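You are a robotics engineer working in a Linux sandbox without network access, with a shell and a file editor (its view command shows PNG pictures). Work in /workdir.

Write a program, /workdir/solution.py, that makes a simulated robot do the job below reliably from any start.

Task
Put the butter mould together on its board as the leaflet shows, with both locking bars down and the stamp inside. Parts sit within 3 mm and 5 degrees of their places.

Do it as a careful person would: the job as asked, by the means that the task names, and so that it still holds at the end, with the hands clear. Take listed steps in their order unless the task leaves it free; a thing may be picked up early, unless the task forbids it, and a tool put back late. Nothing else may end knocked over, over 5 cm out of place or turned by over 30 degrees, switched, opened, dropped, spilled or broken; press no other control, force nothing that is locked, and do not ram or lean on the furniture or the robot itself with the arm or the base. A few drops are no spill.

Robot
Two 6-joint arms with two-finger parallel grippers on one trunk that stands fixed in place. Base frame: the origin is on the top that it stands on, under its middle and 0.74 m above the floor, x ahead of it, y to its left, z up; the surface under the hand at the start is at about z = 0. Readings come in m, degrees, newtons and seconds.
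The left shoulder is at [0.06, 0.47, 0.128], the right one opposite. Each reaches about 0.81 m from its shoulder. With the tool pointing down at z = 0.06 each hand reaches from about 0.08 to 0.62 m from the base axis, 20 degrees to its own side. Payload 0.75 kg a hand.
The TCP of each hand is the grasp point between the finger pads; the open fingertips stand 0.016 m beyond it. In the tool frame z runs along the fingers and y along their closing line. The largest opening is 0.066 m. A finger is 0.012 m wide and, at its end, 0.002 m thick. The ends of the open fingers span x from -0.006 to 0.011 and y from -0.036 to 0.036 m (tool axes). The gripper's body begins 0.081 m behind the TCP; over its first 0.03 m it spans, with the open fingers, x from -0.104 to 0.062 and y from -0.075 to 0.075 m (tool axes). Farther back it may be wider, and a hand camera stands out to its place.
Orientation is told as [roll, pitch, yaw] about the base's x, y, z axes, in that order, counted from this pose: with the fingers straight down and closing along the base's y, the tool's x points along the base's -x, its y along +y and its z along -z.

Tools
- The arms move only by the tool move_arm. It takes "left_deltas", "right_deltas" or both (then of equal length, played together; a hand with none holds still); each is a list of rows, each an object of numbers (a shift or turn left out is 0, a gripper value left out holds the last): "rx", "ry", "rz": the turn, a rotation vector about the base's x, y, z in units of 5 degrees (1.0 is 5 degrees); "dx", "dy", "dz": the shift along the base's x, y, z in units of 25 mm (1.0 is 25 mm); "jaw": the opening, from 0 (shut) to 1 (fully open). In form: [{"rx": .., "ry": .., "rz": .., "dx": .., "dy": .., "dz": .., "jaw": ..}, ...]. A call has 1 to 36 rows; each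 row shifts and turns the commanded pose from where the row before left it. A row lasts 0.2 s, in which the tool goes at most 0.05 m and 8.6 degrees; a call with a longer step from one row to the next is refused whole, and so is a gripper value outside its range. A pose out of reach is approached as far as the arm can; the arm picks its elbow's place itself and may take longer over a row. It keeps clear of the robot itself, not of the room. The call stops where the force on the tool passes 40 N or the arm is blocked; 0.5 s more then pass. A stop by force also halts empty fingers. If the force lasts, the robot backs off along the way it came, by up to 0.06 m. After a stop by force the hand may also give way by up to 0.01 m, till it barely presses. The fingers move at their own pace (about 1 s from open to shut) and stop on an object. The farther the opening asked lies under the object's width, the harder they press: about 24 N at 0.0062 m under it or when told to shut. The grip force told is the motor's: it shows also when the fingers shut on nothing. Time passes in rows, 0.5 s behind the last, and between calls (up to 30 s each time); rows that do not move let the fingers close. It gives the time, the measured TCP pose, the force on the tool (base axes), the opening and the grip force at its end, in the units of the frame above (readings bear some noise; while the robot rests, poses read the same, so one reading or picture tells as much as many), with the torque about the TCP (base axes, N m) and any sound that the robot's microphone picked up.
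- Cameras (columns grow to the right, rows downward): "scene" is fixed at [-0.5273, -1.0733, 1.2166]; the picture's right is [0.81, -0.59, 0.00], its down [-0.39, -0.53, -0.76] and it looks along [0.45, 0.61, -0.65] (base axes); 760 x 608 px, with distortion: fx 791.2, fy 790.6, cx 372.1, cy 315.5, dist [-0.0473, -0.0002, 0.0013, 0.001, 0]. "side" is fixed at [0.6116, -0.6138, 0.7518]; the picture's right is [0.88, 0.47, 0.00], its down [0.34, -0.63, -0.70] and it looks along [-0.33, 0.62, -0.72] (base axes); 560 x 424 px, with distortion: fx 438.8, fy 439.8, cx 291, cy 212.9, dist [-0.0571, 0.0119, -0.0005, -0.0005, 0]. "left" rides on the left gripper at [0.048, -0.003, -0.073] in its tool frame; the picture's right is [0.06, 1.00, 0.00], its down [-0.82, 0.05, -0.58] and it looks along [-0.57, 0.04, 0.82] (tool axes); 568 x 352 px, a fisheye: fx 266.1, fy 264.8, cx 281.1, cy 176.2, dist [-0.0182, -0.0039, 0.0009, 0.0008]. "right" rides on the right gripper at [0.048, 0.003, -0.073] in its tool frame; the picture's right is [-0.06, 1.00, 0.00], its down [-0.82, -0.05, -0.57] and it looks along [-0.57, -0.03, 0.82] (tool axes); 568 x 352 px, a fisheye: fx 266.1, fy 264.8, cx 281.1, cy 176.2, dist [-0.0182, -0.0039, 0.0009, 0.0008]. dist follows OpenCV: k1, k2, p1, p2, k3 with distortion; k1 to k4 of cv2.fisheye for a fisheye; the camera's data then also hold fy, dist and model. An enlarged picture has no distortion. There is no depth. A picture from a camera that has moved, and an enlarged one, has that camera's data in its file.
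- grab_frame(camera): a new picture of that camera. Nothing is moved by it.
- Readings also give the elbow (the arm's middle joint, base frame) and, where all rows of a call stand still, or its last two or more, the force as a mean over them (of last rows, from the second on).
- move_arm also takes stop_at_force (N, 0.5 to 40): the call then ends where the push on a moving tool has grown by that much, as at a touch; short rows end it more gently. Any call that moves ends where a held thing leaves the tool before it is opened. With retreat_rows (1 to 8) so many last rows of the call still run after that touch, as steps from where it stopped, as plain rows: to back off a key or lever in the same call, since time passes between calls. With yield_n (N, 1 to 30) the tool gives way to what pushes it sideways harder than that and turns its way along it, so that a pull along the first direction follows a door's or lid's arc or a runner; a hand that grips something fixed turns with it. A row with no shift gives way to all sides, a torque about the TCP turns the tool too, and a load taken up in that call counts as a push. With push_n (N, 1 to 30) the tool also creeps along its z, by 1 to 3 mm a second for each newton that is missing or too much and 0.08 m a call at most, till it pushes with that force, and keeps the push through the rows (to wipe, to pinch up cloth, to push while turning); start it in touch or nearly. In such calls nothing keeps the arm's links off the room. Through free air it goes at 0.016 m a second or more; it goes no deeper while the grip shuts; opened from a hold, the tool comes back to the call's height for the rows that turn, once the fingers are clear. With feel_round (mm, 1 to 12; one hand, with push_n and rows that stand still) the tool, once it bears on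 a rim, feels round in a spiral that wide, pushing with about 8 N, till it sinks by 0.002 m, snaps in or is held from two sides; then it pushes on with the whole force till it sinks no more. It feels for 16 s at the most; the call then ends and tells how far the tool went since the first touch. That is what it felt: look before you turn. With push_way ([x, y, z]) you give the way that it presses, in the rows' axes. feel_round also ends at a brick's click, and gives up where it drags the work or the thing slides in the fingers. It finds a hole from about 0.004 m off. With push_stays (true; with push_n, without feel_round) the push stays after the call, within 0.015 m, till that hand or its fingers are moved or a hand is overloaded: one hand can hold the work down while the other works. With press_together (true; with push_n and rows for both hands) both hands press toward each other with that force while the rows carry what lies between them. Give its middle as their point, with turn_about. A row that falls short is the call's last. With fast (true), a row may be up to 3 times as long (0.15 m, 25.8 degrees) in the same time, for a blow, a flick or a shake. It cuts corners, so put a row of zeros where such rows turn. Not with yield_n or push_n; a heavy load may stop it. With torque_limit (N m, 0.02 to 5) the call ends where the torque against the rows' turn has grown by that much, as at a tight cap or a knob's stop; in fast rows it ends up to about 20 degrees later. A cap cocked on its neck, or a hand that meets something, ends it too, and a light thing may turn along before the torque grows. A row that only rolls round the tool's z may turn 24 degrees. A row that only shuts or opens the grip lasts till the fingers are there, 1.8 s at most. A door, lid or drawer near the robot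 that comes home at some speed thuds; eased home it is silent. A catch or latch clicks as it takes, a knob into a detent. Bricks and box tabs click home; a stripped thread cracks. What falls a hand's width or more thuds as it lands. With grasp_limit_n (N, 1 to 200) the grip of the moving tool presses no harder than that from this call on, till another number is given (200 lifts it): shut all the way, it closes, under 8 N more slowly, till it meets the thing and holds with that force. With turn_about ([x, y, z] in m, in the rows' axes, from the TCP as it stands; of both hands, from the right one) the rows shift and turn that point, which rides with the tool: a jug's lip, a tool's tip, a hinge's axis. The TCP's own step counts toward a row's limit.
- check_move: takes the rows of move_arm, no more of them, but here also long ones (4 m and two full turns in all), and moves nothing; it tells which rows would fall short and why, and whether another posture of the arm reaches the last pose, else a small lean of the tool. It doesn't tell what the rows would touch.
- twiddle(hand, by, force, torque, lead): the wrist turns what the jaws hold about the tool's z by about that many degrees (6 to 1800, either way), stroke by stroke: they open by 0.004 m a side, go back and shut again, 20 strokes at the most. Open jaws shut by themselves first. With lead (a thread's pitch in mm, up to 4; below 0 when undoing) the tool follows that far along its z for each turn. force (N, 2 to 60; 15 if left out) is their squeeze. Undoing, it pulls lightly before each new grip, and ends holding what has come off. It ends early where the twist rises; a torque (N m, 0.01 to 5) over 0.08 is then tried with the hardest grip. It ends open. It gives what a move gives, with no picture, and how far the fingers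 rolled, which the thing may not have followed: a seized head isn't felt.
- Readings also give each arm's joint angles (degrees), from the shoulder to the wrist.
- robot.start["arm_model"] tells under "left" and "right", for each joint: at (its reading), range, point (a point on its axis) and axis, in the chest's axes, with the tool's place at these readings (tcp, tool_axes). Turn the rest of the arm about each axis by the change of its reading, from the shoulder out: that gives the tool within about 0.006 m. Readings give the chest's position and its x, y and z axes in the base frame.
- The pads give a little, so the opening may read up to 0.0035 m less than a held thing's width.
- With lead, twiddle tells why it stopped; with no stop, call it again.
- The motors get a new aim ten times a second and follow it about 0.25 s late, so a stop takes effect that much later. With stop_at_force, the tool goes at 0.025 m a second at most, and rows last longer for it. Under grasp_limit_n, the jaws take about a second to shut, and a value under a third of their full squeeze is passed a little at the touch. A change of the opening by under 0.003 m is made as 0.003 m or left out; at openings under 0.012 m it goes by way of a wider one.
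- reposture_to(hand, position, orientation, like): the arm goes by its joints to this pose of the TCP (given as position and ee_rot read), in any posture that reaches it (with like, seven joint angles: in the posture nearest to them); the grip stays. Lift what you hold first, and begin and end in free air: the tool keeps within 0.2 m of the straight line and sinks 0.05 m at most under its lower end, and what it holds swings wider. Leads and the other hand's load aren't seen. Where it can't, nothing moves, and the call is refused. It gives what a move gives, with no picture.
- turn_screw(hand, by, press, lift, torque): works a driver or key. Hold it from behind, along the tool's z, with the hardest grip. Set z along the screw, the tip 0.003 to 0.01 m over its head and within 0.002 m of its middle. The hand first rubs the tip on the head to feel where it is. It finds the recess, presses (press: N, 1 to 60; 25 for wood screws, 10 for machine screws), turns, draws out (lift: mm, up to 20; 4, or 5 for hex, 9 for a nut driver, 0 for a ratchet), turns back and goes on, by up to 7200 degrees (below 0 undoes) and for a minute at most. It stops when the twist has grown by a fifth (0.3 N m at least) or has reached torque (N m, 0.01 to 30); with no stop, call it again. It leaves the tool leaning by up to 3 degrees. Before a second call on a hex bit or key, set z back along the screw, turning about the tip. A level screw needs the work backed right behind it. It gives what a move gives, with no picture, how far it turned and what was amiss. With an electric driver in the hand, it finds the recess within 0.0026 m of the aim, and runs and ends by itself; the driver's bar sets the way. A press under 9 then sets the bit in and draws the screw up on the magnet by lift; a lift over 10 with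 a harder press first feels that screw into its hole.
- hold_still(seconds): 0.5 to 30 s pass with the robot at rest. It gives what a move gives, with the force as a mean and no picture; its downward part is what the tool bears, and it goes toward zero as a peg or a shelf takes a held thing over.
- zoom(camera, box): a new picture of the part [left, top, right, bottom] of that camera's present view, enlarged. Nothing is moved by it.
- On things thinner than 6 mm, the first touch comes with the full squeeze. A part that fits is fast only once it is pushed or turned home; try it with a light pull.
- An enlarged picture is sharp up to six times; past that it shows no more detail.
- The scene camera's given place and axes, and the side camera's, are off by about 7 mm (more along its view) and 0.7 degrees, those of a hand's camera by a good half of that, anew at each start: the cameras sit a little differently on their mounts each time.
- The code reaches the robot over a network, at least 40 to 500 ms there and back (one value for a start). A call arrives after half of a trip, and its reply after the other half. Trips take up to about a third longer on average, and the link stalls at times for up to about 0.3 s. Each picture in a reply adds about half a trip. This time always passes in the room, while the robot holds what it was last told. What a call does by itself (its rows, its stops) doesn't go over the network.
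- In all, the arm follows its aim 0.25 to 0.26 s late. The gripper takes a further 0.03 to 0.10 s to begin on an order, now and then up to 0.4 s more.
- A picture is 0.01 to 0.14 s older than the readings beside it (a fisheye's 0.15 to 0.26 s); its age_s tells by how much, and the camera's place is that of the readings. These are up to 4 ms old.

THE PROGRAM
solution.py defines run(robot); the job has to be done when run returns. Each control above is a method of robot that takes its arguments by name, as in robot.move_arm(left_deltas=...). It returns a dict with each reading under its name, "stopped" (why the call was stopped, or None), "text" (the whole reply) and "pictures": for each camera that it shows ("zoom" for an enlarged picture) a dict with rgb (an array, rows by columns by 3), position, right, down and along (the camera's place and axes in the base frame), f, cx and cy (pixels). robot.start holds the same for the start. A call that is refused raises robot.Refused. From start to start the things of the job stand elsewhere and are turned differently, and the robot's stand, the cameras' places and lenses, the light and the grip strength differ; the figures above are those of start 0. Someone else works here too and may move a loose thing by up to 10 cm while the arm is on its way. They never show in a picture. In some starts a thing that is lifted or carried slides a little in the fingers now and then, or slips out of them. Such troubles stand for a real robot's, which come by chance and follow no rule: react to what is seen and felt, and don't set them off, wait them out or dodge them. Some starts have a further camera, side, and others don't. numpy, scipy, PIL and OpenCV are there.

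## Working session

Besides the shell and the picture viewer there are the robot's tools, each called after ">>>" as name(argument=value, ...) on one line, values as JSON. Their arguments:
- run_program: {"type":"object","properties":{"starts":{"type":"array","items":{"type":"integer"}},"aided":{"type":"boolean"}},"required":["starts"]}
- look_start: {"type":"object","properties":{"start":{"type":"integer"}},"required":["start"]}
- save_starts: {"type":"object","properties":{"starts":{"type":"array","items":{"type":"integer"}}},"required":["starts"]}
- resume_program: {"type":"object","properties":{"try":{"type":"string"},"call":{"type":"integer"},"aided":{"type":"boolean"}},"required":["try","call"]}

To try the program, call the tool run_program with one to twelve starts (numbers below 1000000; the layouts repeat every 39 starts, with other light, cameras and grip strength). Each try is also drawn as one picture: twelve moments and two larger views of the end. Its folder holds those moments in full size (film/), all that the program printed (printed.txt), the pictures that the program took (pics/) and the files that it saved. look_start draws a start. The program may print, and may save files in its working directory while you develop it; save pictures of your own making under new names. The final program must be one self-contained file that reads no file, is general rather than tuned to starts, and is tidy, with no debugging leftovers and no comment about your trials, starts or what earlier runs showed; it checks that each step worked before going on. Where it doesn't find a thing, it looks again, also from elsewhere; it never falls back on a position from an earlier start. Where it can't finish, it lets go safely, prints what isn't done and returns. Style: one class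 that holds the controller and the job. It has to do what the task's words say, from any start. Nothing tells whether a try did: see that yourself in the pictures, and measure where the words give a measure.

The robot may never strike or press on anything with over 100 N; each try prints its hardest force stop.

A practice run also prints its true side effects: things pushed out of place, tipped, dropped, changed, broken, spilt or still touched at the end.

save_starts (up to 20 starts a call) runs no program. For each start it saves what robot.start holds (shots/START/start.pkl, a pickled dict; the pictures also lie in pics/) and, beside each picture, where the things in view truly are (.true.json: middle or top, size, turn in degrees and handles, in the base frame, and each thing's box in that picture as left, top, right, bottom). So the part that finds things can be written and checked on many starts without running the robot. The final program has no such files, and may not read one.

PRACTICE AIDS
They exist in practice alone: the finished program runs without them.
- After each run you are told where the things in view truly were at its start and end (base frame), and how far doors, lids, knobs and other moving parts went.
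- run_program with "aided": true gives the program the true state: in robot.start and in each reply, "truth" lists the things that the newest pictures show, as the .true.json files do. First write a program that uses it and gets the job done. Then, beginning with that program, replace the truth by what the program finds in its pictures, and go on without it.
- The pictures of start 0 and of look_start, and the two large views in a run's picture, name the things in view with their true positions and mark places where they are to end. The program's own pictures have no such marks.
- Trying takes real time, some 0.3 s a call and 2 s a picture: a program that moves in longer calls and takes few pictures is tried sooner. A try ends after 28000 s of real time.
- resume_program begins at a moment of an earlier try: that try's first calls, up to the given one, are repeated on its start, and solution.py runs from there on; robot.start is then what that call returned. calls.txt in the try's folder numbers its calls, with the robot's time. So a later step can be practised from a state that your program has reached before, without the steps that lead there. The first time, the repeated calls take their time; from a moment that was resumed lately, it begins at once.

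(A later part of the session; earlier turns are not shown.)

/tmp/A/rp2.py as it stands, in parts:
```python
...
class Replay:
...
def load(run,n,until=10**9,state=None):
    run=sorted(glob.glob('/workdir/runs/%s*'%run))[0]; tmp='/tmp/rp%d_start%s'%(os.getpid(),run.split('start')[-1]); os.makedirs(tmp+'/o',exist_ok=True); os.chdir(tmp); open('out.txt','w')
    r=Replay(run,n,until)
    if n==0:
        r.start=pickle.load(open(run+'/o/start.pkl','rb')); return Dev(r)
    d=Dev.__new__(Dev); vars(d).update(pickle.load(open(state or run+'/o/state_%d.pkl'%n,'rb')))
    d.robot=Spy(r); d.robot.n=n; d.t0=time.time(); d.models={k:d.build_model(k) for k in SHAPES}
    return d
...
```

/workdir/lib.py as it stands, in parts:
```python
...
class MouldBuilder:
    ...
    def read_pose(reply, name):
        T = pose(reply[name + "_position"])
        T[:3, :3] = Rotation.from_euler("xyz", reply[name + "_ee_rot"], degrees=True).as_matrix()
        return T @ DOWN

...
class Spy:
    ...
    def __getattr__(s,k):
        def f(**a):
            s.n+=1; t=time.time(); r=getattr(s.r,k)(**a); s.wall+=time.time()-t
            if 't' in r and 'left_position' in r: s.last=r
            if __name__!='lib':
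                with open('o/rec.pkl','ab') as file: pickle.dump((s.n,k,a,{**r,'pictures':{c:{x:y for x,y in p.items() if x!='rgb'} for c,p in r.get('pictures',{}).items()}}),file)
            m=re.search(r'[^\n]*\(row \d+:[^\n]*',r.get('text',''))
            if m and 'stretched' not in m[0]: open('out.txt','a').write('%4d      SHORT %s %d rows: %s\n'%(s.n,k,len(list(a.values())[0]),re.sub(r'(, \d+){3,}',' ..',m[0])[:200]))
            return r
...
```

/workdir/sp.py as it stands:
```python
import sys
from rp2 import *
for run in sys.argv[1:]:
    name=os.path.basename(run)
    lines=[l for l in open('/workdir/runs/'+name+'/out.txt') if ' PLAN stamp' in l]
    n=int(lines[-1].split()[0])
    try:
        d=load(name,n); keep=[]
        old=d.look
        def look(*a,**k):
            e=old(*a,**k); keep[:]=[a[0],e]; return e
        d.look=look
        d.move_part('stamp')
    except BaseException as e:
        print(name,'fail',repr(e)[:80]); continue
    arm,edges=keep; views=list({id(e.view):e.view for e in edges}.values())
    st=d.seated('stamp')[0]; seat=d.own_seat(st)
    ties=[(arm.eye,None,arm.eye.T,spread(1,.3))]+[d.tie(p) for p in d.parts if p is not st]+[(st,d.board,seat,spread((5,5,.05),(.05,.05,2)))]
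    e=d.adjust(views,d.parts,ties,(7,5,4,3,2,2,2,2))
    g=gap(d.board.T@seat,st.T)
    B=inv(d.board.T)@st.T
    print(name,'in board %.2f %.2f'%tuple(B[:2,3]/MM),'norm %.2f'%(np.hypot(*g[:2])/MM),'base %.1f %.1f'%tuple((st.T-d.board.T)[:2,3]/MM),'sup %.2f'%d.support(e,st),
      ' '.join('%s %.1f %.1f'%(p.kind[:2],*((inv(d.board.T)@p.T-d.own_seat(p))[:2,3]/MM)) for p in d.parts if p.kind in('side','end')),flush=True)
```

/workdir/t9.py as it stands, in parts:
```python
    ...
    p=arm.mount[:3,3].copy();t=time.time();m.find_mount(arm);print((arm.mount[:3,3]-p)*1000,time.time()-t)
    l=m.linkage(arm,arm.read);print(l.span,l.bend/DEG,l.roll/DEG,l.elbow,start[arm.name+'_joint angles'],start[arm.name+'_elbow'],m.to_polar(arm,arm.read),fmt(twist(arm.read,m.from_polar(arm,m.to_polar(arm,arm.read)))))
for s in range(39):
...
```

>>> run_program(starts=[348,349,350,351,356,357,358,361,362,367,371,373])

```text
start 348: the program ran to its end; ended at 515 s after 409 calls; force stops 0; side effects: none; picture: runs/039_start348/film.png
truly, at the start (base frame, m): mould board middle [0.199, -0.011, 0.011], turned 56.0 degrees; grooved mould side middle [0.488, 0.259, 0.03], turned 2.0 degrees; mould end middle [0.377, -0.085, 0.026], turned -103.0 degrees; notched locking bar middle [0.428, -0.194, 0.014], turned -49.0 degrees; grooved mould side middle [0.185, 0.296, 0.03], turned 100.0 degrees; mould end middle [0.311, -0.273, 0.026], turned -117.0 degrees; notched locking bar middle [0.45, -0.305, 0.014], turned -121.0 degrees; butter stamp middle [0.448, 0.032, 0.042], turned -23.0 degrees; mould leaflet middle [0.632, 0.017, 0.133], turned -90.0 degrees
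truly, at the end (base frame, m): mould board middle [0.198, -0.009, 0.011], turned 56.0 degrees; grooved mould side middle [0.167, 0.012, 0.044], turned -124.0 degrees; mould end middle [0.167, -0.056, 0.048], turned 56.0 degrees; notched locking bar middle [0.152, -0.078, 0.07], turned 56.0 degrees; grooved mould side middle [0.23, -0.03, 0.044], turned 56.0 degrees; mould end middle [0.229, 0.037, 0.048], turned -124.0 degrees; notched locking bar middle [0.244, 0.059, 0.07], turned -124.0 degrees; butter stamp middle [0.198, -0.009, 0.064], turned -124.0 degrees
Looking again: the bar is not where it was.
The mould is put together.

start 349: the program ran to its end; ended at 648 s after 400 calls; force stops 0; side effects: none; picture: runs/039_start349/film.png
truly, at the start (base frame, m): mould board middle [0.216, 0.058, 0.011], turned -7.0 degrees; grooved mould side middle [0.067, 0.305, 0.03], turned -164.0 degrees; mould end middle [0.276, -0.129, 0.026], turned -95.0 degrees; notched locking bar middle [0.458, 0.154, 0.014], turned 163.0 degrees; grooved mould side middle [0.339, 0.364, 0.03], turned 94.0 degrees; mould end middle [0.158, -0.094, 0.026], turned -95.0 degrees; notched locking bar middle [0.375, -0.209, 0.014], turned -138.0 degrees; butter stamp middle [0.519, 0.325, 0.042], turned 177.0 degrees; mould leaflet middle [0.63, -0.022, 0.133], turned -91.0 degrees
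truly, at the end (base frame, m): mould board middle [0.215, 0.059, 0.011], turned -7.0 degrees; grooved mould side middle [0.21, 0.022, 0.044], turned -7.0 degrees; mould end middle [0.159, 0.066, 0.048], turned -7.0 degrees; notched locking bar middle [0.132, 0.07, 0.07], turned 173.0 degrees; grooved mould side middle [0.219, 0.097, 0.044], turned 173.0 degrees; mould end middle [0.27, 0.053, 0.048], turned -7.0 degrees; notched locking bar middle [0.297, 0.049, 0.07], turned -7.0 degrees; butter stamp middle [0.214, 0.06, 0.064], turned 173.0 degrees
Looking again: the side slipped out of the fingers.
Looking again: the end slipped out of the fingers.
The mould is put together.

start 350: the program ran to its end; ended at 561 s after 483 calls; force stops 0; side effects: none; picture: runs/039_start350/film.png
truly, at the start (base frame, m): mould board middle [0.329, 0.04, 0.011], turned 88.0 degrees; grooved mould side middle [0.051, 0.199, 0.03], turned 108.0 degrees; mould end middle [0.189, -0.115, 0.026], turned -89.0 degrees; notched locking bar middle [0.368, -0.315, 0.014], turned 40.0 degrees; grooved mould side middle [0.204, 0.323, 0.03], turned 70.0 degrees; mould end middle [0.211, -0.243, 0.026], turned -91.0 degrees; notched locking bar middle [0.121, -0.103, 0.014], turned -172.0 degrees; butter stamp middle [0.368, 0.334, 0.042], turned 50.0 degrees; mould leaflet middle [0.562, -0.085, 0.133], turned -97.0 degrees
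truly, at the end (base frame, m): mould board middle [0.329, 0.04, 0.011], turned 88.0 degrees; grooved mould side middle [0.367, 0.039, 0.044], turned 88.0 degrees; mould end middle [0.33, 0.097, 0.048], turned -92.0 degrees; notched locking bar middle [0.332, 0.123, 0.07], turned 88.0 degrees; grooved mould side middle [0.291, 0.041, 0.044], turned -92.0 degrees; mould end middle [0.327, -0.016, 0.048], turned -92.0 degrees; notched locking bar middle [0.327, -0.043, 0.07], turned 88.0 degrees; butter stamp middle [0.328, 0.041, 0.064], turned 88.0 degrees
The mould is put together.

start 351: the program ran to its end; ended at 531 s after 427 calls; force stops 0; side effects: none; picture: runs/039_start351/film.png
truly, at the start (base frame, m): mould board middle [0.281, 0.003, 0.011], turned -81.0 degrees; grooved mould side middle [0.234, 0.324, 0.03], turned 56.0 degrees; mould end middle [0.151, -0.191, 0.026], turned -87.0 degrees; notched locking bar middle [0.222, -0.381, 0.014], turned 51.0 degrees; grooved mould side middle [0.34, 0.3, 0.03], turned 87.0 degrees; mould end middle [0.284, -0.203, 0.026], turned -119.0 degrees; notched locking bar middle [0.402, -0.209, 0.014], turned -163.0 degrees; butter stamp middle [0.501, 0.357, 0.042], turned 171.0 degrees; mould leaflet middle [0.602, 0.041, 0.133], turned -85.0 degrees
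truly, at the end (base frame, m): mould board middle [0.281, 0.002, 0.011], turned -81.0 degrees; grooved mould side middle [0.244, -0.003, 0.044], turned -82.0 degrees; mould end middle [0.289, -0.054, 0.048], turned -82.0 degrees; notched locking bar middle [0.293, -0.08, 0.07], turned 98.0 degrees; grooved mould side middle [0.319, 0.007, 0.044], turned 98.0 degrees; mould end middle [0.273, 0.058, 0.048], turned 98.0 degrees; notched locking bar middle [0.269, 0.085, 0.07], turned -82.0 degrees; butter stamp middle [0.281, 0.003, 0.064], turned 98.0 degrees
The mould is put together.

start 356: the program ran to its end; ended at 743 s after 503 calls; force stops 0; side effects: none; picture: runs/039_start356/film.png
truly, at the start (base frame, m): mould board middle [0.38, -0.011, 0.011], turned 58.0 degrees; grooved mould side middle [0.163, -0.029, 0.03], turned -67.0 degrees; mould end middle [0.134, -0.189, 0.026], turned -90.0 degrees; notched locking bar middle [0.469, -0.242, 0.014], turned -152.0 degrees; grooved mould side middle [0.383, 0.379, 0.03], turned 15.0 degrees; mould end middle [0.36, -0.257, 0.026], turned -96.0 degrees; notched locking bar middle [0.319, -0.366, 0.014], turned -88.0 degrees; butter stamp middle [0.346, 0.216, 0.042], turned 74.0 degrees; mould leaflet middle [0.619, 0.024, 0.133], turned -90.0 degrees
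truly, at the end (base frame, m): mould board middle [0.378, -0.012, 0.011], turned 57.0 degrees; grooved mould side middle [0.41, -0.033, 0.044], turned 57.0 degrees; mould end middle [0.407, 0.035, 0.048], turned -123.0 degrees; notched locking bar middle [0.422, 0.058, 0.07], turned -123.0 degrees; grooved mould side middle [0.346, 0.008, 0.044], turned -123.0 degrees; mould end middle [0.347, -0.06, 0.048], turned -123.0 degrees; notched locking bar middle [0.333, -0.083, 0.07], turned -123.0 degrees; butter stamp middle [0.378, -0.012, 0.064], turned 57.0 degrees
Looking again: the board is not where it was.
The mould is put together.

start 357: the program ran to its end; ended at 768 s after 616 calls; force stops 0; side effects: none; picture: runs/039_start357/film.png
truly, at the start (base frame, m): mould board middle [0.182, 0.068, 0.011], turned -70.0 degrees; grooved mould side middle [0.427, 0.003, 0.03], turned -60.0 degrees; mould end middle [0.165, -0.199, 0.026], turned -121.0 degrees; notched locking bar middle [0.251, -0.38, 0.014], turned 117.0 degrees; grooved mould side middle [0.131, 0.284, 0.03], turned 7.0 degrees; mould end middle [0.256, -0.218, 0.026], turned -63.0 degrees; notched locking bar middle [0.33, -0.232, 0.014], turned -169.0 degrees; butter stamp middle [0.388, 0.257, 0.042], turned -135.0 degrees; mould leaflet middle [0.613, 0.035, 0.133], turned -94.0 degrees
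truly, at the end (base frame, m): mould board middle [0.18, 0.073, 0.011], turned -70.0 degrees; grooved mould side middle [0.215, 0.086, 0.044], turned 110.0 degrees; mould end middle [0.16, 0.126, 0.048], turned -70.0 degrees; notched locking bar middle [0.207, -0.005, 0.07], turned 110.0 degrees; grooved mould side middle [0.144, 0.06, 0.044], turned -70.0 degrees; mould end middle [0.199, 0.02, 0.048], turned -70.0 degrees; notched locking bar middle [0.151, 0.151, 0.07], turned 110.0 degrees; butter stamp middle [0.179, 0.075, 0.064], turned 109.0 degrees
Looking again: the side slipped out of the fingers.
Looking again: the right arm finds no way.
Looking again: the bar is not where it was.
The mould is put together.

start 358: the program ran to its end; ended at 804 s after 478 calls; force stops 0; side effects: none; picture: runs/039_start358/film.png
truly, at the start (base frame, m): mould board middle [0.162, 0.08, 0.011], turned -89.0 degrees; grooved mould side middle [-0.127, 0.076, 0.03], turned 54.0 degrees; mould end middle [0.045, -0.119, 0.026], turned -65.0 degrees; notched locking bar middle [0.225, -0.379, 0.014], turned 25.0 degrees; grooved mould side middle [0.279, 0.2, 0.03], turned -83.0 degrees; mould end middle [-0.044, -0.269, 0.026], turned -77.0 degrees; notched locking bar middle [0.193, -0.148, 0.014], turned 16.0 degrees; butter stamp middle [0.009, 0.218, 0.042], turned -102.0 degrees; mould leaflet middle [0.439, -0.018, 0.133], turned -89.0 degrees
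truly, at the end (base frame, m): mould board middle [0.162, 0.082, 0.011], turned -89.0 degrees; grooved mould side middle [0.2, 0.083, 0.044], turned 91.0 degrees; mould end middle [0.16, 0.138, 0.048], turned -89.0 degrees; notched locking bar middle [0.16, 0.166, 0.07], turned 91.0 degrees; grooved mould side middle [0.124, 0.081, 0.044], turned -89.0 degrees; mould end middle [0.163, 0.026, 0.048], turned 91.0 degrees; notched locking bar middle [0.163, 0.0, 0.07], turned -89.0 degrees; butter stamp middle [0.161, 0.082, 0.064], turned -89.0 degrees
Looking again: the bar is not where it was.
The mould is put together.

start 361: the program ran to its end; ended at 647 s after 442 calls; force stops 0; side effects: none; picture: runs/039_start361/film.png
truly, at the start (base frame, m): mould board middle [0.361, -0.025, 0.011], turned 84.0 degrees; grooved mould side middle [0.117, 0.227, 0.03], turned -132.0 degrees; mould end middle [0.203, -0.143, 0.026], turned -98.0 degrees; notched locking bar middle [0.144, 0.017, 0.014], turned 162.0 degrees; grooved mould side middle [0.281, 0.26, 0.03], turned 71.0 degrees; mould end middle [0.268, -0.252, 0.026], turned -79.0 degrees; notched locking bar middle [0.442, -0.27, 0.014], turned -85.0 degrees; butter stamp middle [0.479, 0.33, 0.042], turned -66.0 degrees; mould leaflet middle [0.564, 0.0, 0.133], turned -87.0 degrees
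truly, at the end (base frame, m): mould board middle [0.362, -0.024, 0.011], turned 84.0 degrees; grooved mould side middle [0.324, -0.021, 0.044], turned -96.0 degrees; mould end middle [0.367, 0.031, 0.048], turned -96.0 degrees; notched locking bar middle [0.371, 0.058, 0.07], turned -96.0 degrees; grooved mould side middle [0.4, -0.028, 0.044], turned 84.0 degrees; mould end middle [0.356, -0.08, 0.048], turned -96.0 degrees; notched locking bar middle [0.354, -0.107, 0.07], turned -96.0 degrees; butter stamp middle [0.361, -0.024, 0.064], turned -96.0 degrees
The mould is put together.

start 362: the program ran to its end; ended at 660 s after 452 calls; force stops 0; side effects: none; picture: runs/039_start362/film.png
truly, at the start (base frame, m): mould board middle [0.293, 0.047, 0.011], turned -86.0 degrees; grooved mould side middle [0.37, 0.433, 0.03], turned 13.0 degrees; mould end middle [0.163, -0.197, 0.026], turned -84.0 degrees; notched locking bar middle [0.411, -0.082, 0.014], turned 14.0 degrees; grooved mould side middle [0.442, 0.164, 0.03], turned 67.0 degrees; mould end middle [0.286, -0.169, 0.026], turned -89.0 degrees; notched locking bar middle [0.337, -0.256, 0.014], turned 7.0 degrees; butter stamp middle [0.089, 0.285, 0.042], turned 102.0 degrees; mould leaflet middle [0.622, -0.013, 0.133], turned -89.0 degrees
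truly, at the end (base frame, m): mould board middle [0.294, 0.049, 0.011], turned -86.0 degrees; grooved mould side middle [0.256, 0.047, 0.044], turned -86.0 degrees; mould end middle [0.29, 0.105, 0.048], turned -86.0 degrees; notched locking bar middle [0.288, 0.132, 0.07], turned 93.0 degrees; grooved mould side middle [0.332, 0.052, 0.044], turned 94.0 degrees; mould end middle [0.297, -0.007, 0.048], turned -86.0 degrees; notched locking bar middle [0.299, -0.033, 0.07], turned -86.0 degrees; butter stamp middle [0.293, 0.051, 0.064], turned 93.0 degrees
The mould is put together.

start 367: the program ran to its end; ended at 700 s after 492 calls; force stops 0; side effects: none; picture: runs/039_start367/film.png
truly, at the start (base frame, m): mould board middle [0.435, 0.142, 0.011], turned -91.0 degrees; grooved mould side middle [0.222, 0.39, 0.03], turned 88.0 degrees; mould end middle [0.223, -0.157, 0.026], turned -112.0 degrees; notched locking bar middle [0.27, -0.012, 0.014], turned 127.0 degrees; grooved mould side middle [0.148, 0.071, 0.03], turned -77.0 degrees; mould end middle [0.358, -0.208, 0.026], turned -78.0 degrees; notched locking bar middle [0.38, -0.332, 0.014], turned -78.0 degrees; butter stamp middle [0.333, 0.377, 0.042], turned 78.0 degrees; mould leaflet middle [0.63, -0.009, 0.133], turned -91.0 degrees
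truly, at the end (base frame, m): mould board middle [0.435, 0.142, 0.011], turned -91.0 degrees; grooved mould side middle [0.473, 0.142, 0.044], turned 89.0 degrees; mould end middle [0.436, 0.199, 0.048], turned -91.0 degrees; notched locking bar middle [0.437, 0.226, 0.07], turned -91.0 degrees; grooved mould side middle [0.397, 0.144, 0.044], turned -91.0 degrees; mould end middle [0.434, 0.087, 0.048], turned -91.0 degrees; notched locking bar middle [0.434, 0.06, 0.07], turned 89.0 degrees; butter stamp middle [0.435, 0.145, 0.064], turned 89.0 degrees
The mould is put together.

start 371: the program ran to its end; ended at 794 s after 501 calls; force stops 0; side effects: none; picture: runs/039_start371/film.png
truly, at the start (base frame, m): mould board middle [0.29, 0.093, 0.011], turned -90.0 degrees; grooved mould side middle [0.313, 0.325, 0.03], turned 4.0 degrees; mould end middle [0.237, -0.076, 0.026], turned -57.0 degrees; notched locking bar middle [0.453, -0.073, 0.014], turned -28.0 degrees; grooved mould side middle [0.417, 0.16, 0.03], turned -107.0 degrees; mould end middle [0.28, -0.22, 0.026], turned -84.0 degrees; notched locking bar middle [0.413, -0.257, 0.014], turned 95.0 degrees; butter stamp middle [0.088, 0.156, 0.042], turned -78.0 degrees; mould leaflet middle [0.623, -0.06, 0.133], turned -87.0 degrees
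truly, at the end (base frame, m): mould board middle [0.289, 0.093, 0.011], turned -89.0 degrees; grooved mould side middle [0.251, 0.093, 0.044], turned -89.0 degrees; mould end middle [0.288, 0.15, 0.048], turned 91.0 degrees; notched locking bar middle [0.287, 0.177, 0.07], turned -89.0 degrees; grooved mould side middle [0.327, 0.094, 0.044], turned 91.0 degrees; mould end middle [0.289, 0.037, 0.048], turned 91.0 degrees; notched locking bar middle [0.29, 0.011, 0.07], turned 91.0 degrees; butter stamp middle [0.288, 0.094, 0.064], turned -88.0 degrees
Looking again: the end slipped out of the fingers.
Looking again: the end slipped out of the fingers.
Looking again: the bar is not where it was.
The mould is put together.

start 373: the program ran to its end; ended at 1026 s after 624 calls; force stops 0; side effects: mould bar1 is still touched; picture: runs/039_start373/film.png
truly, at the start (base frame, m): mould board middle [0.253, 0.001, 0.011], turned -109.0 degrees; grooved mould side middle [0.2, 0.245, 0.03], turned 35.0 degrees; mould end middle [0.143, -0.176, 0.026], turned -104.0 degrees; notched locking bar middle [0.412, -0.114, 0.014], turned -6.0 degrees; grooved mould side middle [0.339, 0.306, 0.03], turned 87.0 degrees; mould end middle [0.261, -0.177, 0.026], turned -95.0 degrees; notched locking bar middle [0.275, -0.349, 0.014], turned 122.0 degrees; butter stamp middle [0.451, 0.279, 0.042], turned -134.0 degrees; mould leaflet middle [0.613, -0.057, 0.133], turned -93.0 degrees
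truly, at the end (base frame, m): mould board middle [0.253, 0.002, 0.011], turned -109.0 degrees; grooved mould side middle [0.217, 0.014, 0.044], turned -108.0 degrees; mould end middle [0.235, -0.051, 0.048], turned -109.0 degrees; notched locking bar middle [0.226, -0.078, 0.07], turned -109.0 degrees; grooved mould side middle [0.289, -0.011, 0.044], turned 71.0 degrees; mould end middle [0.27, 0.055, 0.048], turned -109.0 degrees; notched locking bar middle [0.415, -0.115, 0.226], turned 66.0 degrees; butter stamp middle [0.451, 0.279, 0.042], turned -134.0 degrees; mould leaflet middle [0.613, -0.057, 0.133], turned -93.0 degrees
Looking again: the side slipped out of the fingers.
Looking again: the side is the other way round.
Looking again: the bar slipped out of the fingers.
Looking again: the bar slipped out of the fingers.
Looking again: the right arm finds no way.
Looking again: the right arm finds no way.
Looking again: the right arm finds no way.
Looking again: stopped in row 32 (right hand): the arm was blocked (arm near the robot's body); the commanded pose is now the measured one.
Looking again: the right arm finds no way.
Looking again: the right arm finds no way.
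Looking again: the right arm finds no way.
Looking again: stopped in row 25 (right hand): the arm was blocked; the commanded pose is now the measured one.
Looking again: the right arm finds no way.
Looking again: stopped in row 8 (right hand): the arm was blocked; the commanded pose is now the measured one.
Giving up: too many setbacks. Not in place: bar, stamp.
While clearing away: stopped in row 36 (right hand): the arm was blocked; the commanded pose is now the measured one.
While clearing away: the right arm finds no way.
While clearing away: the right arm finds no way.
```

```bash
cd /workdir; awk '$1>=330' runs/039_start373/out.txt | grep -v step | cut -c1-230 | head -120; OMP_NUM_THREADS=1 python3 sp.py runs/039_start3{67,57,62,49}
```

```text
 341  748 SCAN rrssssllxxxx lost [] bo(253,5,71) ba(412,-111,84) st(451,281,46) ba(290,-255,63 up[ 0. -1. -0.])
 341  749 PLAN bar right lean 0>0 up [ 0. -0.  1.] [ 0.  0. 25.] from [ 0.412 -0.111] to [ 0.227 -0.074  0.056] 
 345  758   look r 2 d [  3.95  -3.51   1.54 |  0.15   0.04   0.23]  en0.08 en0.17 bo1.00 ba1.00 si0.92 si0.93 ba0.97
 347  762   look r 1 d [  0.04   0.22   0.25 |  0.09   0.01  -0.02]  bo0.97 ba1.00 ba0.08
 353  773   look r 2 d [  0.37   0.30   0.58 |  0.06  -0.06  -0.09] grip [ -0.11  -0.63  -0.01 | -0.18  -0.08  -0.07] bo0.99 ba1.00 ba*0.95 en1.00 si0.96 si1.00
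 357  784   look r 2 d [ -0.51   3.88  -1.42 | -0.72  -0.18   0.05] grip [ -0.39  -0.07  -0.54 |  0.05   0.96  -0.04] en0.86 en1.00 bo0.99 si0.95 si0.98 ba*0.92
 362  793   look r 4 d [ -0.36   0.55  -0.11 |  0.08  -0.11  -0.33] grip [  0.43  -0.09   1.11 | -0.25  -0.86   0.06] en0.90 en0.85 bo1.00 si0.97 si0.98 ba*0.97
 382  834   look r 1 d [  0.05   0.15   0.22 |  0.15  -0.09  -0.01] grip [ -0.25   0.15  -0.38 |  0.19   0.74   0.12] en1.00 bo0.99 si0.81 ba0.50 ba*0.95 si0.38
 385  842   look r 1 d [ -0.03  -0.07   0.25 | -0.01  -0.00  -0.01] grip [  0.10   0.04   0.02 |  0.01  -0.40  -0.14] en1.00 bo1.00 si0.62 si0.97 ba0.92 ba*0.98
 389  851 WORK bar True calls 27
 392  858   look r 2 d [ -0.16   0.10  -0.23 | -0.03   0.15   0.02] grip [ -0.06  -0.01  -0.11 | -0.01  -0.06   0.12] en0.96 en1.00 bo0.99 si0.96 si0.99 ba*0.96
 392  858 RELEASE [  0.39   0.29  -0.10 |  0.23  -0.03  -0.52] [-0.8 -1.3 10. ] board [253.1   4. ]
 397  874   look r 2 d [  0.04  -0.13   0.30 |  0.14  -0.03   0.03]  en0.51 en0.82 bo1.00 ba0.94 si0.99 si0.98 ba1.00
 397  878 PLAN bar right lean 34>56 up [ 0. -1. -0.] [ 9. -7. 14.] from [ 0.29  -0.255] to [ 0.444 -0.096  0.064] RELAY
 401  891   look r 2 d [ -0.34  -1.40   0.20 | -0.49   0.88   0.05]  bo1.00 ba0.08 ba0.98
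 403  894   look r 1 d [  0.30   0.41   0.63 |  0.21  -0.14  -0.00]  bo0.17 ba1.00
 407  901   look r 2 d [ -0.12   0.01   0.35 |  0.21   0.07  -0.02]  ba0.98 bo1.00
 414  916   look r 2 d [  0.00   0.00   0.00 |  0.00   0.00   0.00] grip [  0.03   0.29   4.52 |  0.20   0.01   0.77] ba*0.97 bo1.00
 420  941   look r 4 d [  0.43  -0.79  -1.01 |  0.44  -1.16   0.18] grip [ -0.01   0.42  -0.04 |  0.14   0.13   0.23] en0.31 en0.90 bo0.97 ba0.92 si0.82 ba*0.76
 425  961   look r 4 d [  0.12   0.20   0.00 | -0.02   0.02  -0.01] grip [ -0.01  -0.11   0.04 | -0.07  -0.02  -0.11] en1.00 en0.64 bo0.88 ba0.91 si0.76 ba*0.77
 431  976 SETDOWN [ 1.     0.006 -0.002] low 0.8 [ 0.  -1.7  4.5]
 436  984   look r 2 d [  0.77  -0.95  -0.70 |  0.32   0.48  -0.09]  en0.29 bo0.97 ba0.46 si0.83 ba0.97
 436  988 PLAN bar right lean 50>40 up [1. 0. 0.] [20.  0. 25.] from [ 0.445 -0.095] to [0.112 0.2   0.   ] RELAY
 441 1001   look r 2 d [  2.51   2.69   4.62 |  0.24  -0.84  -0.67]  bo0.99 ba0.65 si0.90 ba0.96
 443 1004   look r 1 d [  0.20  -0.28   0.68 | -0.05  -0.04   0.01]  bo0.58 ba0.94
 447 1008   look r 2 d [ -0.26   0.21   0.15 | -0.02   0.04   0.01]  bo1.00 ba0.93 en0.95 ba0.17 si0.95
 453 1020   look r 2 d [ -0.03  -0.01   0.12 | -0.03   0.11  -0.00] grip [  0.03   0.53   0.24 |  0.11  -0.21  -0.01] ba*0.71 en0.88 bo1.00 ba0.00 si0.96
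 455 1025 FORGET bar [ 0.436 -0.108  0.187]
 455 1025   STOPPED the bar slipped out of the fingers stopped in row 5 (right hand): the held thing left the tool; the commanded pose is now the measured one
 455 1025 SAY Looking again: the bar slipped out of the fingers.
 467 1059 SCAN rrssssllxxxx lost [] bo(253,4,71) st(450,281,46) ba(447,-98,167 up[ 1. -0. -0.])
 467 1066 PLAN bar right lean 50>40 up [ 1. -0. -0.] [20.  0. 25.] from [ 0.447 -0.098] to [0.436 0.104 0.   ] RELAY
 471 1079   look r 2 d [ -0.69  -0.27  -1.61 |  0.16   0.08  -0.10]  bo1.00 ba0.55 si0.91 ba0.92
 474 1083   look r 1 d [  0.18   0.16   0.64 |  0.10   0.05  -0.02]  bo0.67 ba0.95
 477 1087   look r 2 d [  0.12  -0.14  -0.31 | -0.12  -0.02  -0.03]  bo1.00 ba0.94 en0.95 ba0.50 si0.98
 483 1097   look r 2 d [  0.03  -0.13   0.17 |  0.00   0.17   0.00] grip [  0.70   0.56  -0.32 |  0.23  -0.28   0.46] ba*0.76 en0.96 bo1.00 si0.96
 486 1109 SAY Looking again: the right arm finds no way.
 496 1131 SCAN sssllrrxxx lost [] bo(253,5,71) st(450,281,46) ba(425,55,-93 up[0.21 0.   0.98])
 496 1137 PLAN bar right lean 28>40 up [0.21 0.   0.98] [20.  0. 24.] from [0.425 0.055] to [0.188 0.188 0.   ] RELAY
 498 1153 SAY Looking again: the right arm finds no way.
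 509 1174 SCAN sssllrrxxx lost [] bo(252,5,71) st(450,281,46) ba(176,196,-129 up[0.13 0.1  0.99])
 509 1178 PLAN bar right lean 33>40 up [0.13 0.1  0.99] [20.  0. 24.] from [0.176 0.196] to [0.124 0.216 0.   ] RELAY
 511 1196 SAY Looking again: the right arm finds no way.
 522 1218 SCAN sssllrrxxx lost [] bo(253,5,71) st(450,281,46) ba(120,251,-104 up[ 0.07 -0.02  1.  ])
 522 1221 PLAN bar right lean 36>40 up [ 0.07 -0.02  1.  ] [20.  0. 24.] from [0.12  0.251] to [0.116 0.212 0.   ] RELAY
 524 1235   STOPPED stopped in row 32 (right hand): the arm was blocked (arm near the robot's body); the commanded pose is now the measured one stopped in row 32 (right hand): the arm was blocked (arm near the robot's body); the c
 524 1235 SAY Looking again: stopped in row 32 (right hand): the arm was blocked (arm near the robot's body); the commanded pose is now the measured one.
 535 1256 SCAN sssllrrxxx lost [] bo(253,5,71) st(450,281,46) ba(170,206,-132 up[-0.03  0.23  0.97])
 535 1259 PLAN bar right lean 44>40 up [-0.03  0.23  0.97] [20.  0. 24.] from [0.17  0.206] to [0.108 0.18  0.   ] RELAY
 538 1274 SAY Looking again: the right arm finds no way.
 549 1292 SCAN sssllxxx lost [] bo(252,5,71) st(450,282,46) ba(111,187,-68 up[ 0.32 -0.15  0.93])
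 549 1296 PLAN bar right lean 23>40 up [ 0.32 -0.15  0.93] [20.  0. 24.] from [0.111 0.187] to [0.104 0.184 0.   ] RELAY
 551 1307 SAY Looking again: the right arm finds no way.
 561 1323 SCAN sssllrrxxx lost [] bo(252,5,71) st(450,282,46) ba(97,193,-85 up[0.21 0.06 0.98])
 561 1324 PLAN bar right lean 28>40 up [0.21 0.06 0.98] [20.  0. 24.] from [0.097 0.193] to [0.412 0.076 0.   ] RELAY
 562      SHORT check_move 34 rows: right hand would fall short: row 1 .. (row 1: the arm can't take that pose from this posture; short by 0.008 m and 1.0 degrees; another posture of the arm reaches the last pose)
 563      SHORT check_move 13 rows: right hand would fall short: row 1, 2, 3 (row 1: the arm can't take that pose from this posture; short by 0.025 m and 3.0 degrees; another posture of the arm reaches the last pose)
 564      SHORT check_move 24 rows: right hand would fall short: row 1 .. (row 1: the arm can't take that pose from this posture; short by 0.017 m and 2.0 degrees; another posture of the arm reaches the last pose)
 564 1338 SAY Looking again: the right arm finds no way.
 574 1354 SCAN sssllrrxxx lost [] bo(252,5,72) st(450,281,46) ba(97,193,-85 up[0.22 0.06 0.97])
 574 1358 PLAN bar right lean 28>40 up [0.22 0.06 0.97] [20.  0. 24.] from [0.097 0.193] to [0.076 0.208 0.   ] RELAY
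 575      SHORT check_move 10 rows: right hand would fall short: row 1 .. (row 1: the arm can't take that pose from this posture; short by 0.004 m and 2.0 degrees; no clear posture reaches the last pose from here; it does with the
 577 1376   STOPPED stopped in row 25 (right hand): the arm was blocked; the commanded pose is now the measured one stopped in row 25 (right hand): the arm was blocked; the commanded pose is now the measured one
 577 1376 SAY Looking again: stopped in row 25 (right hand): the arm was blocked; the commanded pose is now the measured one.
 578      SHORT move_arm 10 rows: right hand out of reach, approached as far as the arm can: row 1 (row 1: joint 2, 3 at its end (1 is at the shoulder); short by 0.007 m and 0.0 degrees)
 588 1397 SCAN sssllrrxxx lost [] bo(252,4,71) st(450,281,46) ba(203,234,-77 up[-0.05 -0.13  0.99])
 588 1399 PLAN bar right lean 44>40 up [-0.05 -0.13  0.99] [20.  0. 24.] from [0.203 0.234] to [0.104 0.22  0.   ] RELAY
 589      SHORT check_move 21 rows: right hand would fall short: row 1 .. (row 1: joint 2, 3 at its end (1 is at the shoulder); short by 0.032 m and 6.0 degrees; another posture of the arm reaches the last pose)
 590      SHORT check_move 28 rows: right hand would fall short: row 1 .. (row 1: joint 2, 3 at its end (1 is at the shoulder); short by 0.05 m and 4.0 degrees; another posture of the arm reaches the last pose)
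 591      SHORT check_move 18 rows: right hand would fall short: row 1 .. (row 1: joint 2, 3 at its end (1 is at the shoulder); short by 0.108 m and 9.0 degrees; another posture of the arm reaches the last pose)
 591 1427 SAY Looking again: the right arm finds no way.
 602 1447 SCAN sssllrrxxx lost [] bo(252,4,71) st(450,281,46) ba(203,231,-77 up[-0.03 -0.14  0.99])
 602 1458 PLAN bar right lean 43>40 up [-0.03 -0.14  0.99] [20.  0. 24.] from [0.203 0.231] to [0.436 0.092 0.   ] RELAY
 608 1494   look r 4 d [ -1.24  -2.48  -1.32 |  0.28   0.24  -0.15] grip [  0.87  -0.21  -5.33 | -0.18  -8.04   0.13] bo0.99 st0.91 si0.97 ba*1.00 en0.92 si0.98
 613 1502   look r 4 d [ -0.03  -0.04   0.14 | -0.00   0.01   0.07] grip [ -0.00   0.03   0.04 |  0.02   0.02   0.00] bo1.00 st0.94 si0.98 ba*1.00 en0.93 si0.98
 614 1505   STOPPED stopped in row 8 (right hand): the arm was blocked; the commanded pose is now the measured one stopped in row 8 (right hand): the arm was blocked; the commanded pose is now the measured one
 614 1505 SAY Looking again: stopped in row 8 (right hand): the arm was blocked; the commanded pose is now the measured one.
 614 1505 SAY Giving up: too many setbacks. Not in place: bar, stamp.
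 615      SHORT move_arm 11 rows: right hand out of reach, approached as far as the arm can: row 1 (row 1: joint 2, 3 at its end (1 is at the shoulder); short by 0.008 m and 1.0 degrees)
 618 1525   STOPPED stopped in row 36 (right hand): the arm was blocked; the commanded pose is now the measured one stopped in row 36 (right hand): the arm was blocked; the commanded pose is now the measured one
 618 1525 SAY While clearing away: stopped in row 36 (right hand): the arm was blocked; the commanded pose is now the measured one.
 619      SHORT check_move 9 rows: right hand would fall short: row 1 .. (row 1: joint 3, 5 at its end (1 is at the shoulder); short by 0.019 m and 10.0 degrees; another posture of the arm reaches the last pose)
 620      SHORT check_move 13 rows: right hand would fall short: row 1 .. (row 1: joint 3, 5 at its end (1 is at the shoulder); short by 0.05 m and 5.0 degrees; another posture of the arm reaches the last pose)
 621      SHORT check_move 19 rows: right hand would fall short: row 1 .. (row 1: joint 3, 5 at its end (1 is at the shoulder); short by 0.029 m and 7.0 degrees; another posture of the arm reaches the last pose)
 621 1532 SAY While clearing away: the right arm finds no way.
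 622      SHORT check_move 22 rows: right hand would fall short: row 1 .. (row 1: joint 3, 5 at its end (1 is at the shoulder); short by 0.034 m and 10.0 degrees; another posture of the arm reaches the last pose)
 623      SHORT check_move 11 rows: right hand would fall short: row 1 .. (row 1: joint 3, 5 at its end (1 is at the shoulder); short by 0.031 m and 12.0 degrees; another posture of the arm reaches the last pose)
 624      SHORT check_move 16 rows: right hand would fall short: row 1 .. (row 1: joint 3, 5 at its end (1 is at the shoulder); short by 0.023 m and 8.0 degrees; another posture of the arm reaches the last pose)
 624 1559 SAY While clearing away: the right arm finds no way.
 624 1559 END sim 1008.200 robot wall 1270.549
039_start367 in board 1.90 0.19 norm 1.91 base -0.2 1.9 sup 0.93 en 0.4 -0.2 si 0.3 -0.2 si 0.3 -0.2 en 0.1 -0.2
039_start357 in board -2.10 -0.36 norm 2.13 base -1.1 1.8 sup 0.78 en -0.4 -0.3 en 0.3 0.1 si -0.3 -0.4 si -0.2 -0.1
039_start362 in board -1.78 -0.29 norm 1.80 base -0.4 1.8 sup 0.91 en 0.3 0.1 en -0.3 -0.1 si -0.1 0.2 si -0.0 0.2
039_start349 in board -0.27 0.82 norm 0.87 base -0.2 0.8 sup 0.92 en 0.3 -1.1 si 0.1 -0.2 si -0.1 0.3 en -0.0 0.1
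```

View /workdir/runs/039_start373/film.png

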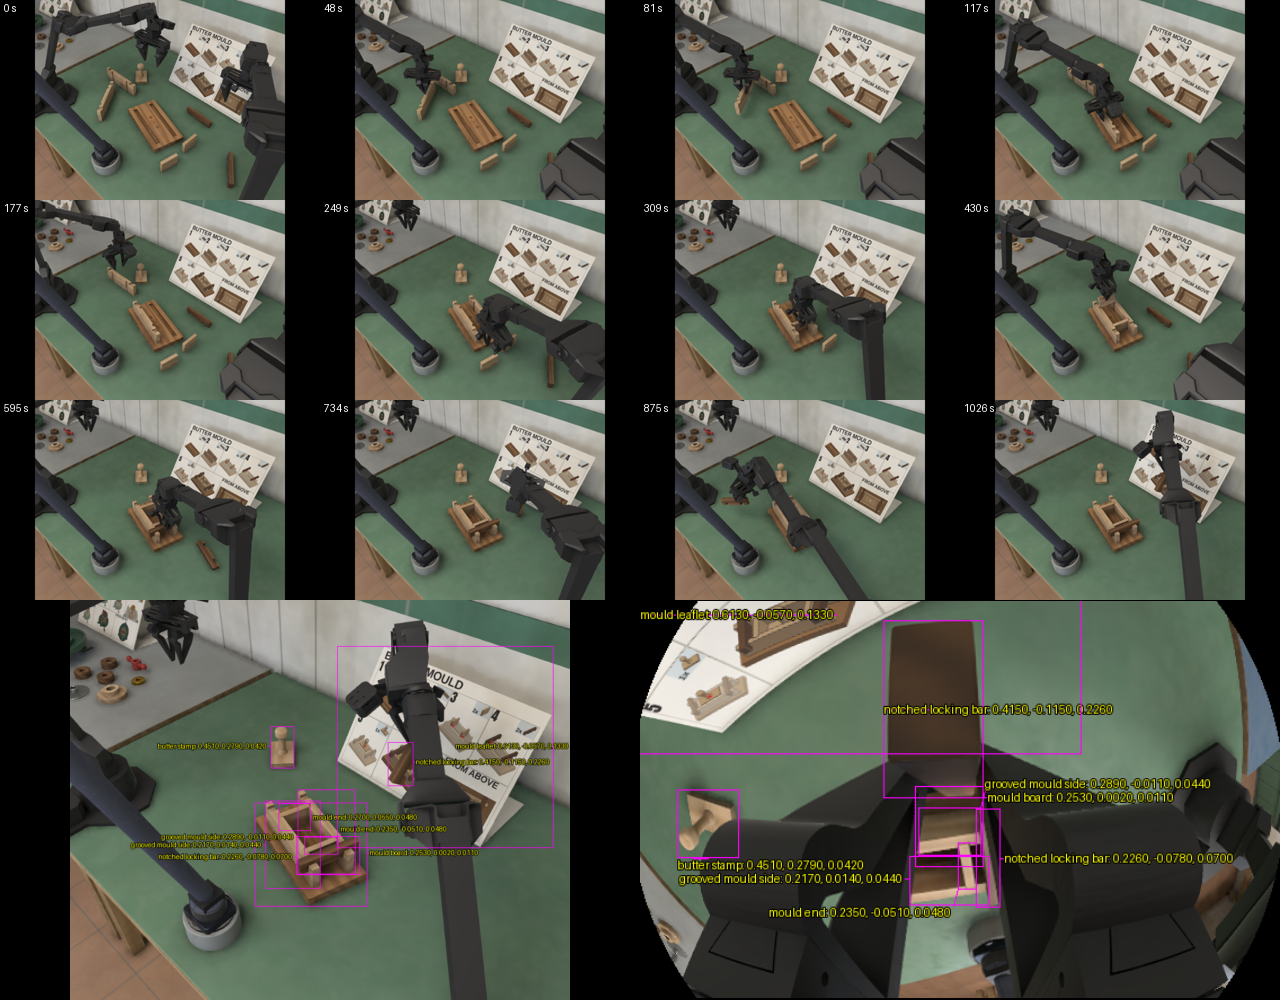

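```bash
cd /workdir; cat > j1.py <<'EOF'
import sys
from rp2 import *
r=Replay('/workdir/runs/'+sys.argv[1],0,0); a,b=int(sys.argv[2]),int(sys.argv[3]); arm=sys.argv[4]
for n in range(a,b+1):
    _,k,args,rep=r.rec[n]
    if k=='zoom': continue
    rows=args.get(arm+'_deltas')
    if rows is None: continue
    tot=np.sum([[x.get(c,0) for c in('dx','dy','dz')] for x in rows],0)*25
    t=re.sub(r'(, \d+){3,}',' ..',rep['text'].split('\n')[0])[:230]
    if k=='check_move': print(n,'check',len(rows),np.round(tot),t)
    else: print(n,'move',len(rows),np.round(tot),rep[arm+'_position'],rep[arm+'_ee_rot'],rep[arm+'_joint angles'],'t',rep['t'],t if 'reach' in t or 'stop' in t else '')
EOF
python3 j1.py 039_start373 478 624 right; python3 - <<'EOF'
import pickle
s=pickle.load(open('/workdir/runs/039_start373/o/start.pkl','rb'))
for k,v in s['arm_model']['right'].items(): print(k,v)
EOF
```

```text
478 move 7 [ 38.  13. -37.] [0.4045, -0.0865, 0.0825] [1.1, 51.2, -155.7] [58.1, 17.5, 0.0, 111.5, -79.3, 27.3, -79.1] t 747.2 
479 move 3 [ 0.  0. 11.] [0.4049, -0.086, 0.0835] [2.1, 51.1, -154.5] [58.1, 17.5, 0.0, 111.2, -78.4, 27.4, -80.8] t 748.7 
480 move 3 [0. 0. 0.] [0.4054, -0.0852, 0.0857] [1.9, 51.5, -154.5] [58.1, 17.4, 0.0, 111.2, -79.2, 27.2, -80.1] t 750.6 
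481 move 6 [ 2. -1. 42.] [0.4085, -0.0862, 0.1239] [2.9, 51.3, -153.8] [57.8, 13.4, 0.0, 108.2, -66.5, 29.5, -95.1] t 752.7 
484 check 26 [ 14. 178. -66.] right hand would fall short: row 20 (row 20: the arm is stretched; short by 0.028 m and 9.0 degrees; another posture of the arm reaches the last pose)
485 move 36 [  7. 133.  72.] [0.4208, 0.0445, 0.2093] [-4.9, -26.2, 89.0] [51.3, 53.6, 0.0, 10.8, 11.6, 91.5, -33.8] t 762.5 
486 move 11 [   7.   46. -138.] [0.4221, 0.051, 0.2089] [-4.9, -27.7, 87.4] [51.6, 54.1, 0.0, 10.2, 11.6, 90.0, -32.0] t 763.6 
497 check 13 [-263.  139. -139.] every row is in reach
498 move 16 [-265.  140. -140.] [0.1544, 0.1935, 0.1314] [-9.5, -36.5, 57.1] [89.7, 65.8, 0.0, 6.2, -27.4, 82.1, 33.2] t 785.0 
499 move 8 [ 0. -0. 41.] [0.1547, 0.1935, 0.131] [-9.6, -36.5, 57.0] [89.7, 65.8, 0.0, 6.1, -27.4, 82.0, 33.3] t 787.5 
510 check 31 [-50.  13. -65.] every row is in reach
511 move 34 [-49.  12. -56.] [0.104, 0.2209, 0.0833] [0.3, -30.6, 78.3] [87.6, 69.3, 0.0, 5.8, -4.5, 74.7, 9.2] t 809.9 
512 move 13 [ 1. -0. 92.] [0.1063, 0.2429, 0.101] [-2.7, -39.2, 77.4] [89.1, 69.1, 0.0, 6.3, -11.0, 66.8, 13.5] t 813.4 
523 check 30 [  5. -42. -42.] every row is in reach
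524 move 36 [  6. -42.  55.] [0.1388, 0.2021, 0.1227] [-21.4, -44.4, 62.5] [94.5, 67.5, 0.0, 9.4, -41.8, 78.5, 40.1] t 833.8 
525 move 9 [ 1. -1. 59.] [0.1395, 0.2029, 0.123] [-20.9, -44.7, 62.0] [94.4, 67.2, 0.0, 10.0, -41.9, 78.0, 40.7] t 835.3 
536 check 26 [-36. -36. -64.] every row is in reach
537 move 36 [-36. -37. -55.] [0.1157, 0.1919, 0.0868] [8.1, -28.4, 106.4] [79.3, 69.7, 0.0, 3.8, 19.9, 84.6, -27.2] t 858.0 
538 move 1 [0. 0. 0.] [0.112, 0.1938, 0.0804] [7.0, -27.8, 106.7] [80.1, 70.2, 0.0, 3.8, 18.5, 84.0, -26.8] t 859.0 
539 move 12 [ 0.  1. 79.] [0.1129, 0.1883, 0.1324] [6.0, -29.2, 104.4] [80.3, 65.4, 0.0, 3.7, 17.1, 86.3, -23.1] t 862.3 
550 check 21 [-21. -17. -70.] every row is in reach
551 move 24 [-21. -18. -61.] [0.0889, 0.1887, 0.1884] [-7.9, -29.5, 98.1] [88.4, 59.0, 0.0, 5.5, -3.1, 85.2, -8.2] t 881.2 
562 check 34 [ 313. -127. -129.] right hand would fall short: row 1 .. (row 1: the arm can't take that pose from this posture; short by 0.008 m and 1.0 degrees; another posture of the arm reaches the last pose)
563 check 13 [ 313. -127. -129.] right hand would fall short: row 1, 2, 3 (row 1: the arm can't take that pose from this posture; short by 0.025 m and 3.0 degrees; another posture of the arm reaches the last pose)
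564 check 24 [ 313. -127. -129.] right hand would fall short: row 1 .. (row 1: the arm can't take that pose from this posture; short by 0.017 m and 2.0 degrees; another posture of the arm reaches the last pose)
575 check 10 [ -22.    8. -124.] right hand would fall short: row 1 .. (row 1: the arm can't take that pose from this posture; short by 0.004 m and 2.0 degrees; no clear posture reaches the last pose from here; it does with the tool turned by [-15.0, -2.0, -1.0] 
576 check 18 [ -22.    8. -124.] every row is in reach
577 move 25 [ -19.    8. -124.] [0.2034, 0.2239, 0.1039] [5.2, -42.5, 98.0] [72.3, 71.4, 0.0, 2.5, 23.4, 70.1, -28.6] t 922.2 
578 move 10 [ 1.  1. 58.] [0.2037, 0.2239, 0.1047] [5.1, -42.6, 98.0] [72.3, 71.4, 0.0, 2.3, 23.4, 70.2, -28.6] t 923.3 
589 check 21 [-113.  -13.  -42.] right hand would fall short: row 1 .. (row 1: joint 2, 3 at its end (1 is at the shoulder); short by 0.032 m and 6.0 degrees; another posture of the arm reaches the last pose)
590 check 28 [-113.  -13.  -42.] right hand would fall short: row 1 .. (row 1: joint 2, 3 at its end (1 is at the shoulder); short by 0.05 m and 4.0 degrees; another posture of the arm reaches the last pose)
591 check 18 [-113.  -13.  -42.] right hand would fall short: row 1 .. (row 1: joint 2, 3 at its end (1 is at the shoulder); short by 0.108 m and 9.0 degrees; another posture of the arm reaches the last pose)
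592 move 10 [ 1.  1. 63.] [0.2028, 0.2219, 0.11] [5.5, -41.8, 97.8] [72.3, 68.2, 0.0, 7.5, 23.4, 69.1, -29.0] t 952.5 
603 check 26 [ 227. -143.  -55.] every row is in reach
604 move 33 [ 231. -144.  -46.] [0.4381, 0.091, 0.0962] [-1.4, -36.6, 98.1] [48.6, 71.4, 0.0, 1.4, 26.2, 81.4, -47.0] t 984.0 
609 move 7 [ -9. -13. -56.] [0.438, 0.0909, 0.0944] [-1.3, -36.5, 98.0] [48.6, 71.5, 0.0, 1.5, 26.2, 81.4, -47.0] t 989.7 
614 move 8 [ -9. -13. -63.] [0.438, 0.0908, 0.093] [-1.2, -36.4, 97.9] [48.6, 71.5, 0.0, 1.6, 26.2, 81.4, -47.0] t 995.6 
615 move 11 [ 1.  1. 66.] [0.4378, 0.0901, 0.077] [0.4, -35.3, 96.8] [48.6, 71.8, 0.0, 3.7, 26.1, 80.6, -47.2] t 996.7 
616 move 13 [ 1.  1. 90.] [0.4369, 0.0883, 0.1004] [-0.2, -35.6, 97.0] [48.6, 65.4, 0.0, 12.3, 26.2, 78.1, -48.3] t 998.4 
617 check 35 [ -26. -174.   29.] every row is in reach
618 move 36 [ -81. -250.  115.] [0.4117, -0.1016, 0.2552] [3.7, 11.5, 155.3] [51.0, 51.1, 0.0, 2.0, -15.1, 126.8, -113.0] t 1008.2 
619 check 9 [  -1.   16. -125.] right hand would fall short: row 1 .. (row 1: joint 3, 5 at its end (1 is at the shoulder); short by 0.019 m and 10.0 degrees; another posture of the arm reaches the last pose)
620 check 13 [  -1.   16. -125.] right hand would fall short: row 1 .. (row 1: joint 3, 5 at its end (1 is at the shoulder); short by 0.05 m and 5.0 degrees; another posture of the arm reaches the last pose)
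621 check 19 [  -1.   16. -125.] right hand would fall short: row 1 .. (row 1: joint 3, 5 at its end (1 is at the shoulder); short by 0.029 m and 7.0 degrees; another posture of the arm reaches the last pose)
622 check 22 [  -1.   16. -125.] right hand would fall short: row 1 .. (row 1: joint 3, 5 at its end (1 is at the shoulder); short by 0.034 m and 10.0 degrees; another posture of the arm reaches the last pose)
623 check 11 [  -1.   16. -125.] right hand would fall short: row 1 .. (row 1: joint 3, 5 at its end (1 is at the shoulder); short by 0.031 m and 12.0 degrees; another posture of the arm reaches the last pose)
624 check 16 [  -1.   16. -125.] right hand would fall short: row 1 .. (row 1: joint 3, 5 at its end (1 is at the shoulder); short by 0.023 m and 8.0 degrees; another posture of the arm reaches the last pose)
at [33.48, 4.33, 0.0, 87.15, -0.04, 89.58, 33.33]
range [[-175.0, 175.0], [-104.0, 70.0], [0.0, 0.0], [2.0, 178.0], [-175.0, 175.0], [-105.0, 126.0], [-175.0, 175.0]]
point [[0.06, -0.47, -0.048], [0.06, -0.47, 0.0], [0.06, -0.47, 0.0], [0.1284, -0.4247, 0.2947], [0.2952, -0.3144, 0.2895], [0.3786, -0.2593, 0.2869], [0.377, -0.2604, 0.1822]]
axis [[0.0, 0.0, 1.0], [-0.5516, 0.8341, 0.0], [0.0, 0.0, 0.0], [-0.5516, 0.8341, 0.0], [0.8338, 0.5515, -0.0259], [-0.5517, 0.8341, -0.0008], [-0.015, -0.0109, -0.9998]]
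slides [False, False, False, False, False, False, False]
tcp [0.3757, -0.2615, 0.0872]
tool_axes [[-0.9999, -0.0018, 0.0142], [-0.002, 0.9999, -0.0108], [-0.0142, -0.0109, -0.9998]]
```

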